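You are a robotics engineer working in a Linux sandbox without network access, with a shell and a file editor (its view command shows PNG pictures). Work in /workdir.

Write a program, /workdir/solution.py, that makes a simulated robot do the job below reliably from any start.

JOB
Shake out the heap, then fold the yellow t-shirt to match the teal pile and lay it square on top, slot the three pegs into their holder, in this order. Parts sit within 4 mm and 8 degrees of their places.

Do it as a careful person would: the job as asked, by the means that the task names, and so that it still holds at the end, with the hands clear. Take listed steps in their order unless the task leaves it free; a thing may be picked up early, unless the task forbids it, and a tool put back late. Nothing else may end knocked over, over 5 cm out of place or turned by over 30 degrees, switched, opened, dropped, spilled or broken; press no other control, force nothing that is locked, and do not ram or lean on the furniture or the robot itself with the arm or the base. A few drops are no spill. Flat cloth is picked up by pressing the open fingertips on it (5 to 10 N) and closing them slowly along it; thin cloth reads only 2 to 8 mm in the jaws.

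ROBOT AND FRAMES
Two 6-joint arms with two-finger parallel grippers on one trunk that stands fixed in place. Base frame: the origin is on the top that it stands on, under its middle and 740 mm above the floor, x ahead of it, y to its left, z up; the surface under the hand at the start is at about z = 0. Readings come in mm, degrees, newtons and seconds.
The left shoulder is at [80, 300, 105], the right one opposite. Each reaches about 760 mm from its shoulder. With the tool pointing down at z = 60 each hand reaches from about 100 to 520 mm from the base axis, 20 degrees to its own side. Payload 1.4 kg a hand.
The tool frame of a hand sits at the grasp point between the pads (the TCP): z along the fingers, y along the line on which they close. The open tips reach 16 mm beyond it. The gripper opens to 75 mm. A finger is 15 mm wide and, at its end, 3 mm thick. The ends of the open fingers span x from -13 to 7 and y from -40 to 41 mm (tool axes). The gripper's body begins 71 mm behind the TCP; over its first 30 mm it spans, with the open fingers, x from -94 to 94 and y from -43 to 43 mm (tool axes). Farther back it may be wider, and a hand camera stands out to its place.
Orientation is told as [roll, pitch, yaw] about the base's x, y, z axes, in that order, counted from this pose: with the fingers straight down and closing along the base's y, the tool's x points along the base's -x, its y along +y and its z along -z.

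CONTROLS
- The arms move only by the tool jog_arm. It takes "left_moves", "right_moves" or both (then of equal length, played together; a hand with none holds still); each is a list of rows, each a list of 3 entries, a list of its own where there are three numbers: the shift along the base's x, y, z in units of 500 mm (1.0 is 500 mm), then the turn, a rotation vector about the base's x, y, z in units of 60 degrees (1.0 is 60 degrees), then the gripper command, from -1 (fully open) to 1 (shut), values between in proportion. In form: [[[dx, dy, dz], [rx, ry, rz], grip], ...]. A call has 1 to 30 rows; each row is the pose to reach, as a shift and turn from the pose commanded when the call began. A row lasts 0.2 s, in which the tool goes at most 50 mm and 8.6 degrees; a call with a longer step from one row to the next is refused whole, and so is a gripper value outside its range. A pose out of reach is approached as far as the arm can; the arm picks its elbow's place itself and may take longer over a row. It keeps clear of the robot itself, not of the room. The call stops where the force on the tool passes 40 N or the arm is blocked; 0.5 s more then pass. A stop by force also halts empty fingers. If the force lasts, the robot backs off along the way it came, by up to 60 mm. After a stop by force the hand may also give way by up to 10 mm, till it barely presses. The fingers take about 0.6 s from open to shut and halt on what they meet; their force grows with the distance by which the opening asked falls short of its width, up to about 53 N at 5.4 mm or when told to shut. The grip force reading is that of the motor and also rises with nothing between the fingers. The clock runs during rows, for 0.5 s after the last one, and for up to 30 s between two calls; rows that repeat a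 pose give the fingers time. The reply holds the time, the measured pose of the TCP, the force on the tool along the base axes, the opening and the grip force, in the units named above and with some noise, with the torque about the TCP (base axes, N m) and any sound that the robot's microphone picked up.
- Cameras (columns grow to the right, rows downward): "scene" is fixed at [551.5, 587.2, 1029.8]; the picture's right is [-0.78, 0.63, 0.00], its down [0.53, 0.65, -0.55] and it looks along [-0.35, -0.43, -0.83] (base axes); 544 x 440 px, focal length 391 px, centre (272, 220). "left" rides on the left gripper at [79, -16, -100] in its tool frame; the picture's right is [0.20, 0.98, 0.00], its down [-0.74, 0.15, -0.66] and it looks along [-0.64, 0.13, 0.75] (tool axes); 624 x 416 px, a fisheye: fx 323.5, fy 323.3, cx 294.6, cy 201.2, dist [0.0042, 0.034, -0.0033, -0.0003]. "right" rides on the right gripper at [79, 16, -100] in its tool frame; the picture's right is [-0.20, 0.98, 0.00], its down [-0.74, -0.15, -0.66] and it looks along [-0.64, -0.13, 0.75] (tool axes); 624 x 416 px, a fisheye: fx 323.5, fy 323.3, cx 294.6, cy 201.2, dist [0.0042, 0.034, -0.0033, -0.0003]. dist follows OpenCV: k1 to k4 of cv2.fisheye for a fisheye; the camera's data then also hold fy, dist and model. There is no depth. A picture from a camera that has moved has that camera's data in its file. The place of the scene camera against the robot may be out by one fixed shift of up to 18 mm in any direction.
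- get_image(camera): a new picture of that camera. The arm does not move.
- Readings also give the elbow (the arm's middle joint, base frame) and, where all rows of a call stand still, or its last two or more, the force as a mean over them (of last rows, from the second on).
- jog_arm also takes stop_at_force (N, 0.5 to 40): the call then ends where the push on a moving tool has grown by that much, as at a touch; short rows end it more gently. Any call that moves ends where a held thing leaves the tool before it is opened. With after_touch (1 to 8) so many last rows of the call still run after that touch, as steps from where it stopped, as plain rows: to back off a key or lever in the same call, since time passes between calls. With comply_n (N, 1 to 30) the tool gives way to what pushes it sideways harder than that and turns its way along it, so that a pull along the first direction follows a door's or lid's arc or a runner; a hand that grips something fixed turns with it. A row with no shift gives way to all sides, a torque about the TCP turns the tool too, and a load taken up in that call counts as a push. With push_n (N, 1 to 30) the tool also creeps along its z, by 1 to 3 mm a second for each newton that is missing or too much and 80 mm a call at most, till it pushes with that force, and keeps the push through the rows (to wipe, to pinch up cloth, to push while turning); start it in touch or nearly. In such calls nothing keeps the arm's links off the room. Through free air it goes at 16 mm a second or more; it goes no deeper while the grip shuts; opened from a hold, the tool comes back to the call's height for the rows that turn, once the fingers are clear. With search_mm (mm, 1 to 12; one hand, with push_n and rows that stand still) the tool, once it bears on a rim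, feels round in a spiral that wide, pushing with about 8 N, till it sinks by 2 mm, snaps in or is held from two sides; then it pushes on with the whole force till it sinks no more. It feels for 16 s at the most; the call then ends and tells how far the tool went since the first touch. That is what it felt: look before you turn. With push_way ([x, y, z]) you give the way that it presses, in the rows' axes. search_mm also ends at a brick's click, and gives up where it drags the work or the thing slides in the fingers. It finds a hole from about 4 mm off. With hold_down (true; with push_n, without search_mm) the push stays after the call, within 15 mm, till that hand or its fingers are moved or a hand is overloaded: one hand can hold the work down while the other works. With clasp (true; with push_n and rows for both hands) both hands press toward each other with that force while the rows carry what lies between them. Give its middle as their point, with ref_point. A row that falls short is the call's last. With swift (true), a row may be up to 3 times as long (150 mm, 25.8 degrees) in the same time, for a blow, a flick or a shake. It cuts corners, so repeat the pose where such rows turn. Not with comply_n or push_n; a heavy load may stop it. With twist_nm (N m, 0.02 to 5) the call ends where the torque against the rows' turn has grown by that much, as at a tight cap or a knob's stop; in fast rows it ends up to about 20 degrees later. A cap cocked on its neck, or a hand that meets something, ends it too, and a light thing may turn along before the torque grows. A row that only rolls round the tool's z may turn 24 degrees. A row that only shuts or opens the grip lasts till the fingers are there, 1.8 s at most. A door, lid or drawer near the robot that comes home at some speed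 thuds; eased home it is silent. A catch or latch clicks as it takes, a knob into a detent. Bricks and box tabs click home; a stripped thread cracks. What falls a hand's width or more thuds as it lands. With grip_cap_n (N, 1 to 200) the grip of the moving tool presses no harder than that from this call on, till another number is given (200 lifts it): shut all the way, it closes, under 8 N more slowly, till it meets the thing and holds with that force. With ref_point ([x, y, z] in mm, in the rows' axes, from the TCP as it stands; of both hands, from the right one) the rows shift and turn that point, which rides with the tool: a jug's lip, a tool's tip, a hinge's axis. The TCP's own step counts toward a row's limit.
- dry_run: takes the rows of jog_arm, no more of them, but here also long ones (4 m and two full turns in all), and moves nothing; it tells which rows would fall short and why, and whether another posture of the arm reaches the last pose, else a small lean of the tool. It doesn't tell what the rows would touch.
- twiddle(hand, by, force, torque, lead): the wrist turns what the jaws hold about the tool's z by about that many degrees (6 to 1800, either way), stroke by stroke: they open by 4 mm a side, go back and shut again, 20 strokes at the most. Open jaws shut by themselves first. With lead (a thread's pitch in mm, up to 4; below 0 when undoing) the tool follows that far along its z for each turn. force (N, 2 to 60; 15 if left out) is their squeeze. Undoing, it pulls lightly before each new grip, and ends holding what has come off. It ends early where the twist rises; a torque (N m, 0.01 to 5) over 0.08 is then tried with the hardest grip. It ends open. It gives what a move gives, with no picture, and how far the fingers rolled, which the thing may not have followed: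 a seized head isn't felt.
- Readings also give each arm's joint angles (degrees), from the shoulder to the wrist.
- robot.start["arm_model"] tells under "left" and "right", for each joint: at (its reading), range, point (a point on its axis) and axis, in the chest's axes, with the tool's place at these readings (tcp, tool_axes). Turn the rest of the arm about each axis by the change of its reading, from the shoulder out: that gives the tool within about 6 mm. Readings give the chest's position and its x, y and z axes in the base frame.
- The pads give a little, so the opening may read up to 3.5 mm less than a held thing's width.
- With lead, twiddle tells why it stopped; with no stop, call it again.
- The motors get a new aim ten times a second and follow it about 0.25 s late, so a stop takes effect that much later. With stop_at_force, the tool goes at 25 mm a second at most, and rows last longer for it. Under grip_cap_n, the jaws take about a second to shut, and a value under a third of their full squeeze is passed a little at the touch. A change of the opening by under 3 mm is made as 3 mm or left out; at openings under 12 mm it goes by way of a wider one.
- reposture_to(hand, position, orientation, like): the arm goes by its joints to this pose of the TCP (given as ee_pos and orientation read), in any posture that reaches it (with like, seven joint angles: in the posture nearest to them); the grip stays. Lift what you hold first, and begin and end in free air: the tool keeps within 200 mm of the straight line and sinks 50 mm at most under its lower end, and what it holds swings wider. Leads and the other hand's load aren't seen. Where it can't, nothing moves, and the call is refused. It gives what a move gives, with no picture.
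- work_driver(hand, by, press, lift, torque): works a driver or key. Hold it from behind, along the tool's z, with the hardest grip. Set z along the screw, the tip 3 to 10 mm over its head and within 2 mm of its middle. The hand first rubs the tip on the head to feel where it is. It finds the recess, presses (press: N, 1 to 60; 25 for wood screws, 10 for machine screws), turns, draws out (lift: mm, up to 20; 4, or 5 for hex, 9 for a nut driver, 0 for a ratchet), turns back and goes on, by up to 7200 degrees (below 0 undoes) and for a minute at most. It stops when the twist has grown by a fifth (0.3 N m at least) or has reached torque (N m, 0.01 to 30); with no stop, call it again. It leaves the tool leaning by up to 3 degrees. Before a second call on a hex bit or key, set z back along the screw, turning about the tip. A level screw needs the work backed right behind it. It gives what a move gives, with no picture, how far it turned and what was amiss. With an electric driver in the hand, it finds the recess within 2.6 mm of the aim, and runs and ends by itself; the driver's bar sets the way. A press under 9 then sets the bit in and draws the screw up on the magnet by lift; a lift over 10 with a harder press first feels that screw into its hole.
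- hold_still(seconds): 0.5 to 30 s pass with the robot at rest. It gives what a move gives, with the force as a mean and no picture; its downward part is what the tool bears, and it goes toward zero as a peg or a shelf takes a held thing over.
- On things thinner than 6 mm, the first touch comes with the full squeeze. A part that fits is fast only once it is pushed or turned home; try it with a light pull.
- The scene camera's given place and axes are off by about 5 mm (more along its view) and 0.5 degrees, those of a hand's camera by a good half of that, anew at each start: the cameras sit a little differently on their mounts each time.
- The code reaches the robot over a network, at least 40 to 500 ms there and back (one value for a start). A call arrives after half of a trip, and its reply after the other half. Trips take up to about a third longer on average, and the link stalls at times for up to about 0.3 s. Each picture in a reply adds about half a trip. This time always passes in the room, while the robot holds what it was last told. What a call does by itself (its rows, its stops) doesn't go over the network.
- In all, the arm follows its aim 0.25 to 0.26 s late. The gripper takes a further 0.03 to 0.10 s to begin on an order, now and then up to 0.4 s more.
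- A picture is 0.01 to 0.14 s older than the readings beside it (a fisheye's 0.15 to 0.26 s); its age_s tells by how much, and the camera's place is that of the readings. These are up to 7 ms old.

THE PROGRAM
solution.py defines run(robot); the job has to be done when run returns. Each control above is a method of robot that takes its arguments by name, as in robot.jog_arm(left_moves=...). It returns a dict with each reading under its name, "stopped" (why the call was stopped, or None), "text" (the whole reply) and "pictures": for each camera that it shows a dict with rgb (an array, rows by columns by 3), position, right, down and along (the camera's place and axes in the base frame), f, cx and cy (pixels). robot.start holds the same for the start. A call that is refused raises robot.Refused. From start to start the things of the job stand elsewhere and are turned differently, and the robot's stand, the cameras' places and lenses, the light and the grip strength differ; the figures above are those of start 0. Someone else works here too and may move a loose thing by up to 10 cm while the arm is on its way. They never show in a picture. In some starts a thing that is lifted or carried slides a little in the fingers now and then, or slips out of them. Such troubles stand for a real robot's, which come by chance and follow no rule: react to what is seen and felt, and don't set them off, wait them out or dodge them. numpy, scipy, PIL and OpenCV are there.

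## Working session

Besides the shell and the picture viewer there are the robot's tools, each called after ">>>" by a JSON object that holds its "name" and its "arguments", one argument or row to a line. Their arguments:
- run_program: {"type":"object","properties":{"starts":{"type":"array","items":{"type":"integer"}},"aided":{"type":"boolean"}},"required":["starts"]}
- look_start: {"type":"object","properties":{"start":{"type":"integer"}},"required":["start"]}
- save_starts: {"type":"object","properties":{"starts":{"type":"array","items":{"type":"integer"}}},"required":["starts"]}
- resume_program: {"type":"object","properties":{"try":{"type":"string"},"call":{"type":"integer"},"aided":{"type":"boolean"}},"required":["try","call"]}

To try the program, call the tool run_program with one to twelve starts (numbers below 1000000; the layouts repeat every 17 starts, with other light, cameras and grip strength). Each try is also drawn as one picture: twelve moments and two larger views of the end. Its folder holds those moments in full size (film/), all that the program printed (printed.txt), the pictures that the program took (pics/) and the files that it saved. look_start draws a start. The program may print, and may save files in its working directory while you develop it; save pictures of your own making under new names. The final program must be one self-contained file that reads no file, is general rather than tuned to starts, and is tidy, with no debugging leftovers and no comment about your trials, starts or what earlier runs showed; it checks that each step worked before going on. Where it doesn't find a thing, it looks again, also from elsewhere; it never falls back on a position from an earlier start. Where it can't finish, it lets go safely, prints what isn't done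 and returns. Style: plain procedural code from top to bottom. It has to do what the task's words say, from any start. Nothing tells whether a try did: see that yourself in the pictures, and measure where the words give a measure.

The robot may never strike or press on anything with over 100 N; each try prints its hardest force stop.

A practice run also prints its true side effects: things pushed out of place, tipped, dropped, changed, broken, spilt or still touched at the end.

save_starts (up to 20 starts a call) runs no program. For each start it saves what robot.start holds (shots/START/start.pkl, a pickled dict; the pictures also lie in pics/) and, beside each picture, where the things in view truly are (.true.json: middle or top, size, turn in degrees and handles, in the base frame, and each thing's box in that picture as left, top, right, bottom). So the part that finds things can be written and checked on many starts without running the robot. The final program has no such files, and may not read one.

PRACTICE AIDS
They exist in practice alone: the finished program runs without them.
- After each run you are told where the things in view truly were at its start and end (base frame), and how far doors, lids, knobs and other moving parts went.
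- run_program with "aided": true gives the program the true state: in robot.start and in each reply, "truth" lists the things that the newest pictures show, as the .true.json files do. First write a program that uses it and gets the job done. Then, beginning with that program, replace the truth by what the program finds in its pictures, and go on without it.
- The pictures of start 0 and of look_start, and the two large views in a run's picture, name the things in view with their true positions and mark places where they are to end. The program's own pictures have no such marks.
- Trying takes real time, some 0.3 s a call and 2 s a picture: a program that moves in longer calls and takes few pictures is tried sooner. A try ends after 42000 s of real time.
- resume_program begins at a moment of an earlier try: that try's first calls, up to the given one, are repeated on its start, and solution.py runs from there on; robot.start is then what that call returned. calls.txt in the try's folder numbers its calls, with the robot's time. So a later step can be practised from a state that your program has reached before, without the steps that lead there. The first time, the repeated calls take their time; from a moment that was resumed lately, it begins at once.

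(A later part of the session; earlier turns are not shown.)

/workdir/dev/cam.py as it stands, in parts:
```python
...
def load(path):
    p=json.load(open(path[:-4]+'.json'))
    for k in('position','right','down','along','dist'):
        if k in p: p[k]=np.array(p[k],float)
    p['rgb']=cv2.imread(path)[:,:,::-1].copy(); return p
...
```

View /tmp/a.png

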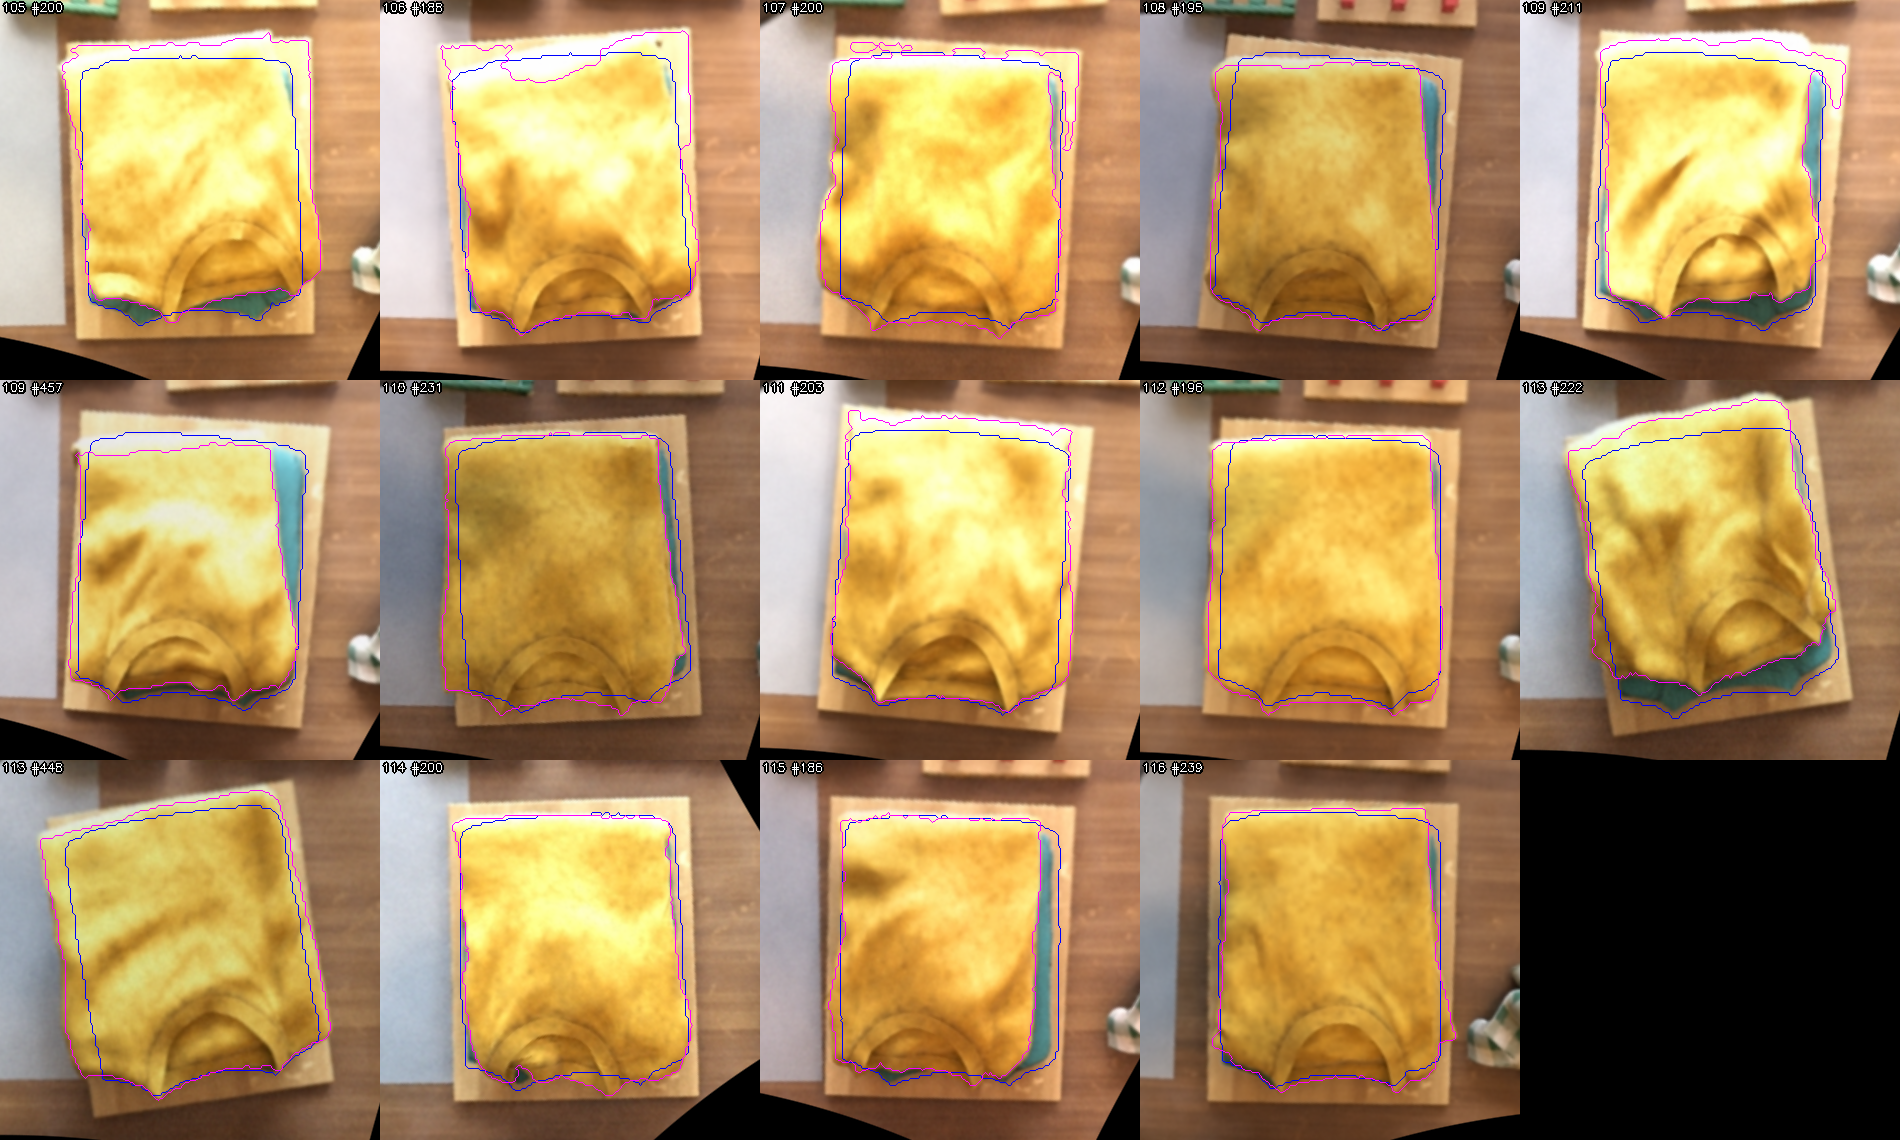

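```bash
cd /workdir; ls; ls runs | tail -30; wc -l solution.py src/*.py; cmp solution.py old/solution_040.py && echo same; nproc; uptime
```

```text
dev
old
pics
runs
shots
solution.py
src
start0
038_start77
038_start79
038_start80
038_start81
038_start82
038_start83
039_start2
039_start60
039_start70
039_start75
039_start77
039_start80
039_start82
039_start84
039_start85
039_start86
039_start88
039_start91
040_start105
040_start106
040_start107
040_start108
040_start109
040_start110
040_start111
040_start112
040_start113
040_start114
040_start115
040_start116
  1812 solution.py
   355 src/a_arm.py
   329 src/b_see.py
   230 src/c_cloth.py
   503 src/d_shirt.py
   381 src/e_pegs.py
    53 src/f_job.py
   112 src/fake.py
    11 src/fk.py
     1 src/ids.py
    50 src/job11.py
    32 src/job13.py
    58 src/job14.py
    48 src/job15.py
    18 src/job16.py
    32 src/job17.py
    11 src/job18.py
    41 src/job19.py
    40 src/job23.py
    10 src/job24.py
    44 src/job26.py
    37 src/job28.py
    46 src/job31.py
    44 src/job32.py
    23 src/job33.py
    26 src/job34.py
    33 src/job35.py
    31 src/job36.py
    15 src/job39.py
    41 src/z_dbg.py
  4467 total
same
2
 00:05:14 up 10:24,  0 users,  load average: 0.17, 0.07, 0.05
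```

```bash
cd /workdir; python - <<'E'
import json,glob
for f in sorted(glob.glob('shots/*/pics/000_scene.true.json'))[:17]:
    d=json.load(open(f))
    L=d if isinstance(d,list) else d.get('things',d)
    print(f)
    for t in L:
        s=json.dumps(t)
        if 'pile' in s or 'teal' in s or 'shirt' in s: print('   ',s[:400])
E
ls runs/040_113*; cat runs/040_113*/printed.txt | tail -40
```

```text
shots/0/pics/000_scene.true.json
    {"name": "yellow t-shirt", "centre": [357.0, 336.0, 33.0], "corners": [[283.0, 435.0, 5.0], [257.0, 385.0, 1.0], [385.0, 224.0, 6.0], [451.0, 318.0, 18.0]], "top_z": 115.0, "own_corners": [[292.0, 333.0, 2.0], [347.0, 331.0, 1.0], [385.0, 238.0, 1.0], [300.0, 414.0, 6.0]], "lies_open": 0.2, "neck": [439.0, 330.0, 2.0], "box": [225, 298, 312, 361]}
    {"name": "folded teal t-shirt", "centre": [282.0, -361.0, 39.0], "size": [189.0, 229.0, 21.0], "yaw": 92.0, "tilt": 0, "foot_top_z": [29.0, 50.0], "box": [117, 126, 190, 184]}
    {"name": "folded teal t-shirt", "centre": [283.0, -365.0, 18.0], "size": [189.0, 229.0, 21.0], "yaw": 90.0, "tilt": 0, "foot_top_z": [6.0, 30.0], "box": [113, 159, 189, 188]}
shots/1/pics/000_scene.true.json
    {"name": "yellow t-shirt", "centre": [347.0, 174.0, 33.0], "corners": [[319.0, 286.0, 6.0], [253.0, 192.0, 18.0], [421.0, 75.0, 5.0], [447.0, 125.0, 1.0]], "top_z": 115.0, "own_corners": [[412.0, 177.0, 2.0], [357.0, 179.0, 1.0], [319.0, 272.0, 1.0], [404.0, 96.0, 6.0]], "lies_open": 0.2, "neck": [265.0, 180.0, 2.0], "box": [166, 256, 244, 341]}
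    {"name": "folded teal t-shirt", "centre": [275.0, -494.0, 39.0], "size": [189.0, 229.0, 21.0], "yaw": 96.0, "tilt": 0, "foot_top_z": [29.0, 50.0], "box": [243, 116, 310, 151]}
    {"name": "folded teal t-shirt", "centre": [274.0, -501.0, 18.0], "size": [189.0, 229.0, 21.0], "yaw": 93.0, "tilt": 0, "foot_top_z": [6.0, 30.0], "box": [241, 129, 307, 156]}
shots/10/pics/000_scene.true.json
    {"name": "yellow t-shirt", "centre": [357.0, 186.0, 33.0], "corners": [[283.0, 285.0, 5.0], [257.0, 235.0, 1.0], [385.0, 74.0, 6.0], [451.0, 168.0, 18.0]], "top_z": 115.0, "own_corners": [[292.0, 183.0, 2.0], [347.0, 181.0, 1.0], [385.0, 88.0, 1.0], [300.0, 264.0, 6.0]], "lies_open": 0.2, "neck": [439.0, 180.0, 2.0], "box": [216, 129, 281, 186]}
    {"name": "folded teal t-shirt", "centre": [284.0, -491.0, 39.0], "size": [189.0, 229.0, 21.0], "yaw": 89.0, "tilt": 0, "foot_top_z": [29.0, 50.0], "box": [254, 320, 349, 421]}
    {"name": "folded teal t-shirt", "centre": [285.0, -493.0, 18.0], "size": [189.0, 229.0, 21.0], "yaw": 86.0, "tilt": 0, "foot_top_z": [6.0, 30.0], "box": [255, 330, 350, 424]}
shots/11/pics/000_scene.true.json
    {"name": "yellow t-shirt", "centre": [357.0, 186.0, 33.0], "corners": [[283.0, 285.0, 5.0], [257.0, 235.0, 1.0], [385.0, 74.0, 6.0], [451.0, 168.0, 18.0]], "top_z": 115.0, "own_corners": [[292.0, 183.0, 2.0], [347.0, 181.0, 1.0], [385.0, 88.0, 1.0], [300.0, 264.0, 6.0]], "lies_open": 0.2, "neck": [439.0, 180.0, 2.0], "box": [263, 145, 321, 199]}
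    {"name": "folded teal t-shirt", "centre": [274.0, -459.0, 39.0], "size": [189.0, 229.0, 21.0], "yaw": 100.0, "tilt": 0, "foot_top_z": [29.0, 50.0], "box": [165, 293, 263, 356]}
    {"name": "folded teal t-shirt", "centre": [275.0, -469.0, 18.0], "size": [189.0, 229.0, 21.0], "yaw": 97.0, "tilt": 0, "foot_top_z": [6.0, 30.0], "box": [168, 306, 266, 365]}
shots/12/pics/000_scene.true.json
    {"name": "yellow t-shirt", "centre": [347.0, 324.0, 33.0], "corners": [[319.0, 436.0, 6.0], [253.0, 342.0, 18.0], [421.0, 225.0, 5.0], [447.0, 275.0, 1.0]], "top_z": 115.0, "own_corners": [[412.0, 327.0, 2.0], [357.0, 329.0, 1.0], [319.0, 422.0, 1.0], [404.0, 246.0, 6.0]], "lies_open": 0.2, "neck": [265.0, 330.0, 2.0], "box": [351, 158, 404, 215]}
    {"name": "folded teal t-shirt", "centre": [280.0, -321.0, 39.0], "size": [189.0, 229.0, 21.0], "yaw": 92.0, "tilt": 0, "foot_top_z": [29.0, 50.0], "box": [139, 242, 248, 328]}
    {"name": "folded teal t-shirt", "centre": [282.0, -325.0, 18.0], "size": [189.0, 229.0, 21.0], "yaw": 89.0, "tilt": 0, "foot_top_z": [6.0, 30.0], "box": [141, 285, 248, 337]}
shots/13/pics/000_scene.true.json
    {"name": "yellow t-shirt", "centre": [347.0, 174.0, 33.0], "corners": [[319.0, 286.0, 6.0], [253.0, 192.0, 18.0], [421.0, 75.0, 5.0], [447.0, 125.0, 1.0]], "top_z": 115.0, "own_corners": [[412.0, 177.0, 2.0], [357.0, 179.0, 1.0], [319.0, 272.0, 1.0], [404.0, 96.0, 6.0]], "lies_open": 0.2, "neck": [265.0, 180.0, 2.0], "box": [203, 135, 281, 188]}
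    {"name": "folded teal t-shirt", "centre": [279.0, -495.0, 39.0], "size": [189.0, 229.0, 21.0], "yaw": 89.0, "tilt": 0, "foot_top_z": [29.0, 50.0], "box": [303, 323, 418, 417]}
    {"name": "folded teal t-shirt", "centre": [280.0, -497.0, 18.0], "size": [189.0, 229.0, 21.0], "yaw": 87.0, "tilt": 0, "foot_top_z": [6.0, 30.0], "box": [331, 372, 420, 420]}
shots/14/pics/000_scene.true.json
    {"name": "yellow t-shirt", "centre": [358.0, 336.0, 32.0], "corners": [[283.0, 435.0, 5.0], [257.0, 385.0, 1.0], [385.0, 224.0, 6.0], [451.0, 318.0, 18.0]], "top_z": 109.0, "own_corners": [[292.0, 333.0, 2.0], [347.0, 331.0, 1.0], [385.0, 238.0, 1.0], [300.0, 414.0, 6.0]], "lies_open": 0.2, "neck": [439.0, 330.0, 2.0], "box": [253, 299, 346, 358]}
    {"name": "folded teal t-shirt", "centre": [279.0, -366.0, 39.0], "size": [189.0, 229.0, 21.0], "yaw": 93.0, "tilt": 0, "foot_top_z": [29.0, 50.0], "box": [121, 146, 193, 203]}
    {"name": "folded teal t-shirt", "centre": [280.0, -371.0, 18.0], "size": [189.0, 229.0, 21.0], "yaw": 90.0, "tilt": 0, "foot_top_z": [6.0, 30.0], "box": [117, 175, 191, 208]}
shots/15/pics/000_scene.true.json
    {"name": "yellow t-shirt", "centre": [347.0, 174.0, 33.0], "corners": [[319.0, 286.0, 6.0], [253.0, 192.0, 18.0], [421.0, 75.0, 5.0], [447.0, 125.0, 1.0]], "top_z": 115.0, "own_corners": [[412.0, 177.0, 2.0], [357.0, 179.0, 1.0], [319.0, 272.0, 1.0], [404.0, 96.0, 6.0]], "lies_open": 0.2, "neck": [265.0, 180.0, 2.0], "box": [223, 139, 287, 188]}
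    {"name": "folded teal t-shirt", "centre": [290.0, -496.0, 39.0], "size": [189.0, 229.0, 21.0], "yaw": 89.0, "tilt": 0, "foot_top_z": [29.0, 50.0], "box": [249, 329, 349, 413]}
    {"name": "folded teal t-shirt", "centre": [291.0, -498.0, 18.0], "size": [189.0, 229.0, 21.0], "yaw": 87.0, "tilt": 0, "foot_top_z": [6.0, 30.0], "box": [309, 336, 351, 418]}
shots/16/pics/000_scene.true.json
    {"name": "yellow t-shirt", "centre": [347.0, 174.0, 33.0], "corners": [[319.0, 286.0, 6.0], [253.0, 192.0, 18.0], [421.0, 75.0, 5.0], [447.0, 125.0, 1.0]], "top_z": 115.0, "own_corners": [[412.0, 177.0, 2.0], [357.0, 179.0, 1.0], [319.0, 272.0, 1.0], [404.0, 96.0, 6.0]], "lies_open": 0.2, "neck": [265.0, 180.0, 2.0], "box": [287, 253, 376, 317]}
    {"name": "folded teal t-shirt", "centre": [274.0, -451.0, 39.0], "size": [189.0, 229.0, 21.0], "yaw": 97.0, "tilt": 0, "foot_top_z": [29.0, 50.0], "box": [125, 194, 200, 235]}
    {"name": "folded teal t-shirt", "centre": [274.0, -458.0, 18.0], "size": [189.0, 229.0, 21.0], "yaw": 95.0, "tilt": 0, "foot_top_z": [6.0, 30.0], "box": [123, 209, 199, 242]}
shots/17/pics/000_scene.true.json
    {"name": "yellow t-shirt", "centre": [357.0, 336.0, 33.0], "corners": [[283.0, 435.0, 5.0], [257.0, 385.0, 1.0], [385.0, 224.0, 6.0], [451.0, 318.0, 18.0]], "top_z": 115.0, "own_corners": [[292.0, 333.0, 2.0], [347.0, 331.0, 1.0], [385.0, 238.0, 1.0], [300.0, 414.0, 6.0]], "lies_open": 0.2, "neck": [439.0, 330.0, 2.0], "box": [295, 269, 385, 329]}
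    {"name": "folded teal t-shirt", "centre": [282.0, -361.0, 39.0], "size": [189.0, 229.0, 21.0], "yaw": 92.0, "tilt": 0, "foot_top_z": [29.0, 50.0], "box": [101, 174, 183, 226]}
    {"name": "folded teal t-shirt", "centre": [283.0, -365.0, 18.0], "size": [189.0, 229.0, 21.0], "yaw": 90.0, "tilt": 0, "foot_top_z": [6.0, 30.0], "box": [99, 195, 182, 232]}
shots/18/pics/000_scene.true.json
    {"name": "yellow t-shirt", "centre": [347.0, 174.0, 33.0], "corners": [[319.0, 286.0, 6.0], [253.0, 192.0, 18.0], [421.0, 75.0, 5.0], [447.0, 125.0, 1.0]], "top_z": 115.0, "own_corners": [[412.0, 177.0, 2.0], [357.0, 179.0, 1.0], [319.0, 272.0, 1.0], [404.0, 96.0, 6.0]], "lies_open": 0.2, "neck": [265.0, 180.0, 2.0], "box": [274, 254, 348, 317]}
    {"name": "folded teal t-shirt", "centre": [275.0, -494.0, 39.0], "size": [189.0, 229.0, 21.0], "yaw": 96.0, "tilt": 0, "foot_top_z": [29.0, 50.0], "box": [115, 175, 189, 220]}
    {"name": "folded teal t-shirt", "centre": [274.0, -501.0, 18.0], "size": [189.0, 229.0, 21.0], "yaw": 93.0, "tilt": 0, "foot_top_z": [6.0, 30.0], "box": [114, 192, 188, 226]}
shots/2/pics/000_scene.true.json
    {"name": "yellow t-shirt", "centre": [357.0, 186.0, 33.0], "corners": [[283.0, 285.0, 5.0], [257.0, 235.0, 1.0], [385.0, 74.0, 6.0], [451.0, 168.0, 18.0]], "top_z": 115.0, "own_corners": [[292.0, 183.0, 2.0], [347.0, 181.0, 1.0], [385.0, 88.0, 1.0], [300.0, 264.0, 6.0]], "lies_open": 0.2, "neck": [439.0, 180.0, 2.0], "box": [194, 127, 264, 182]}
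    {"name": "folded teal t-shirt", "centre": [284.0, -519.0, 39.0], "size": [189.0, 229.0, 21.0], "yaw": 90.0, "tilt": 0, "foot_top_z": [29.0, 50.0], "box": [308, 316, 414, 415]}
    {"name": "folded teal t-shirt", "centre": [285.0, -522.0, 18.0], "size": [189.0, 229.0, 21.0], "yaw": 88.0, "tilt": 0, "foot_top_z": [6.0, 30.0], "box": [330, 362, 416, 417]}
shots/21/pics/000_scene.true.json
    {"name": "yellow t-shirt", "centre": [347.0, 174.0, 33.0], "corners": [[319.0, 286.0, 6.0], [253.0, 192.0, 18.0], [421.0, 75.0, 5.0], [447.0, 125.0, 1.0]], "top_z": 115.0, "own_corners": [[412.0, 177.0, 2.0], [357.0, 179.0, 1.0], [319.0, 272.0, 1.0], [404.0, 96.0, 6.0]], "lies_open": 0.2, "neck": [265.0, 180.0, 2.0], "box": [357, 190, 415, 258]}
    {"name": "folded teal t-shirt", "centre": [277.0, -469.0, 39.0], "size": [189.0, 229.0, 21.0], "yaw": 95.0, "tilt": 0, "foot_top_z": [29.0, 50.0], "box": [126, 242, 214, 329]}
    {"name": "folded teal t-shirt", "centre": [276.0, -475.0, 18.0], "size": [189.0, 229.0, 21.0], "yaw": 93.0, "tilt": 0, "foot_top_z": [6.0, 30.0], "box": [128, 278, 213, 334]}
shots/25/pics/000_scene.true.json
    {"name": "yellow t-shirt", "centre": [347.0, 174.0, 33.0], "corners": [[319.0, 286.0, 6.0], [253.0, 192.0, 18.0], [421.0, 75.0, 5.0], [447.0, 125.0, 1.0]], "top_z": 115.0, "own_corners": [[412.0, 177.0, 2.0], [357.0, 179.0, 1.0], [319.0, 272.0, 1.0], [404.0, 96.0, 6.0]], "lies_open": 0.2, "neck": [265.0, 180.0, 2.0], "box": [194, 146, 262, 191]}
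    {"name": "folded teal t-shirt", "centre": [284.0, -476.0, 39.0], "size": [189.0, 229.0, 21.0], "yaw": 95.0, "tilt": 0, "foot_top_z": [29.0, 50.0], "box": [305, 302, 403, 374]}
    {"name": "folded teal t-shirt", "centre": [283.0, -482.0, 18.0], "size": [189.0, 229.0, 21.0], "yaw": 92.0, "tilt": 0, "foot_top_z": [6.0, 30.0], "box": [314, 340, 392, 376]}
shots/29/pics/000_scene.true.json
    {"name": "yellow t-shirt", "centre": [347.0, 324.0, 33.0], "corners": [[319.0, 436.0, 6.0], [253.0, 342.0, 18.0], [421.0, 225.0, 5.0], [447.0, 275.0, 1.0]], "top_z": 115.0, "own_corners": [[412.0, 327.0, 2.0], [357.0, 329.0, 1.0], [319.0, 422.0, 1.0], [404.0, 246.0, 6.0]], "lies_open": 0.2, "neck": [265.0, 330.0, 2.0], "box": [226, 271, 325, 343]}
    {"name": "folded teal t-shirt", "centre": [280.0, -321.0, 39.0], "size": [189.0, 229.0, 21.0], "yaw": 92.0, "tilt": 0, "foot_top_z": [29.0, 50.0], "box": [114, 172, 192, 214]}
    {"name": "folded teal t-shirt", "centre": [282.0, -325.0, 18.0], "size": [189.0, 229.0, 21.0], "yaw": 89.0, "tilt": 0, "foot_top_z": [6.0, 30.0], "box": [113, 195, 190, 220]}
shots/3/pics/000_scene.true.json
    {"name": "yellow t-shirt", "centre": [357.0, 186.0, 33.0], "corners": [[283.0, 285.0, 5.0], [257.0, 235.0, 1.0], [385.0, 74.0, 6.0], [451.0, 168.0, 18.0]], "top_z": 115.0, "own_corners": [[292.0, 183.0, 2.0], [347.0, 181.0, 1.0], [385.0, 88.0, 1.0], [300.0, 264.0, 6.0]], "lies_open": 0.2, "neck": [439.0, 180.0, 2.0], "box": [358, 240, 436, 304]}
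    {"name": "folded teal t-shirt", "centre": [282.0, -498.0, 39.0], "size": [189.0, 229.0, 21.0], "yaw": 91.0, "tilt": 0, "foot_top_z": [29.0, 50.0], "box": [88, 232, 168, 287]}
    {"name": "folded teal t-shirt", "centre": [284.0, -501.0, 18.0], "size": [189.0, 229.0, 21.0], "yaw": 89.0, "tilt": 0, "foot_top_z": [6.0, 30.0], "box": [85, 245, 168, 296]}
shots/30/pics/000_scene.true.json
    {"name": "yellow t-shirt", "centre": [347.0, 174.0, 33.0], "corners": [[319.0, 286.0, 6.0], [253.0, 192.0, 18.0], [421.0, 75.0, 5.0], [447.0, 125.0, 1.0]], "top_z": 115.0, "own_corners": [[412.0, 177.0, 2.0], [357.0, 179.0, 1.0], [319.0, 272.0, 1.0], [404.0, 96.0, 6.0]], "lies_open": 0.2, "neck": [265.0, 180.0, 2.0], "box": [240, 140, 301, 189]}
    {"name": "folded teal t-shirt", "centre": [279.0, -495.0, 39.0], "size": [189.0, 229.0, 21.0], "yaw": 89.0, "tilt": 0, "foot_top_z": [29.0, 50.0], "box": [172, 305, 293, 388]}
    {"name": "folded teal t-shirt", "centre": [280.0, -497.0, 18.0], "size": [189.0, 229.0, 21.0], "yaw": 87.0, "tilt": 0, "foot_top_z": [6.0, 30.0], "box": [176, 320, 296, 397]}ls: cannot access 'runs/040_113*': No such file or directory
cat: 'runs/040_113*/printed.txt': No such file or directory
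```

```bash
cd /workdir; ls -la runs/040_start113 runs/040_start113/film | head -60; cat runs/040_start113/printed.txt; ls runs/040_start113/pics | tail -12; cat dev/stk3.py
```

```text
runs/040_start113:
total 1784
drwxr-xr-x   4 agent agent    4096 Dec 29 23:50 .
drwxr-xr-x 304 agent agent   12288 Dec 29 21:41 ..
-rw-r--r--   1 agent agent    9976 Jan  1  1970 calls.txt
drwxr-xr-x   2 agent agent    4096 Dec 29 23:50 film
-rw-r--r--   1 agent agent 1687613 Jan  1  1970 film.png
drwxr-xr-x   2 agent agent   12288 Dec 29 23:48 pics
-rw-r--r--   1 agent agent      92 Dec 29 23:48 printed.txt
-rw-r--r--   1 agent agent   85957 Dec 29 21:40 solution.py

runs/040_start113/film:
total 3852
drwxr-xr-x 2 agent agent   4096 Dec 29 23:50 .
drwxr-xr-x 4 agent agent   4096 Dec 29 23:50 ..
-rw-r--r-- 1 agent agent 339413 Jan  1  1970 00_0s.png
-rw-r--r-- 1 agent agent 344515 Jan  1  1970 01_43s.png
-rw-r--r-- 1 agent agent 303845 Jan  1  1970 02_94s.png
-rw-r--r-- 1 agent agent 303724 Jan  1  1970 03_139s.png
-rw-r--r-- 1 agent agent 342646 Jan  1  1970 04_203s.png
-rw-r--r-- 1 agent agent 300205 Jan  1  1970 05_300s.png
-rw-r--r-- 1 agent agent 343939 Jan  1  1970 06_425s.png
-rw-r--r-- 1 agent agent 344648 Jan  1  1970 07_476s.png
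-rw-r--r-- 1 agent agent 302190 Jan  1  1970 08_571s.png
-rw-r--r-- 1 agent agent 345154 Jan  1  1970 09_631s.png
-rw-r--r-- 1 agent agent 301017 Jan  1  1970 10_729s.png
-rw-r--r-- 1 agent agent 339773 Jan  1  1970 11_842s.png
Beginning anew, as the shirt does not lie neatly on the pile
Done: the shirt
Done: the pegs
506_right.json
506_right.png
508_right.json
508_right.png
519_right.json
519_right.png
521_right.json
521_right.png
525_right.json
525_right.png
534_right.json
534_right.png
# stk3.py out runs... : stacks of clean runs, from pics/; pile outline blue, yellow mask magenta
import sys,glob,json; sys.path.insert(0,'/workdir/dev')
from sh2 import *
g={}; exec(open(os.environ.get('SOL','/workdir/solution.py')).read(),g)
def pic(f):
    p=json.load(open(f)); p={k:(np.array(v) if isinstance(v,list) else v) for k,v in p.items()}
    p['rgb']=cv2.imread(f[:-4]+'png')[:,:,::-1].copy(); return p
def stacks(d):
    Pp=None; out=[]
    for f in sorted(glob.glob(d+'/pics/*_right.json'),key=lambda f:int(os.path.basename(f).split('_')[0])):
        pos=json.load(open(f))['position']
        if pos[2]>425 and pos[1]<-230 and pos[0]<400:
            p=pic(f); T=g['footprint'](p,g['teal'],pos,250,2,(38,))
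            if len(T)>8000: Pp=(p,T)
            elif Pp: out.append((int(os.path.basename(f).split('_')[0]),Pp,p))
    return out
if __name__=='__main__':
    ims=[]; g['in_view']=lambda pic,h,places,z:np.ones(places.shape[:2],bool)
    for d in sys.argv[2:]:
        for n,(pp,P),p in stacks(d):
            ctr,u,pl,pw=g['box_of'](P); st=.8; h=189.5*st; g['state']['pile']=P
            im=tv(p,ctr,(h,h),st,58); px=lambda P:np.int32(np.round(190-(np.array(P)[...,:2]-ctr)/st))[...,::-1].copy()
            Y=g['footprint'](p,g['deep_yellow'],ctr,200,2,(58,)); m,a,l,w=g['box_of'](Y,u)
            g['see_folded']=lambda *k:(Y,p); e,out=g['outline_of'](Y,ctr,u); sh,col=g['neckline'](p,'right',m-a*(l/2-65),(35,50),-a,62)
            print(d.split('start')[-1],'#%d'%n,'pile %dx%d'%(pl,pw),'shirt %dx%d'%(l,w),'beyond',(e-g['outline_of'](P,ctr,u)[0]).round(),'out',g['outline_of'](Y,m,a)[1].round(),'turn %d'%(g['angle'](a)-g['angle'](u)),'fill %.2f'%(4*len(Y)/l/w),'collar %.1f %d'%(sh,(col-m)@g['left_of'](a)),'FAULT %.2f'%g['stack_fault']())
            for Q,c in ((P,(255,0,0)),(Y,(255,0,255))):
                k=np.uint8(g['raster'](Q,ctr,200,2)); G=g['grid'](ctr,200,2)
                for q in cv2.findContours(k,cv2.RETR_EXTERNAL,cv2.CHAIN_APPROX_NONE)[0]: cv2.polylines(im,[px(G[q[:,0,1],q[:,0,0]])],True,c,1)
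            ims.append(label(im,'%s #%d'%(d.split('start')[-1],n)))
    cv2.imwrite(sys.argv[1],tile([ims[i:i+5] for i in range(0,len(ims),5)]))
```

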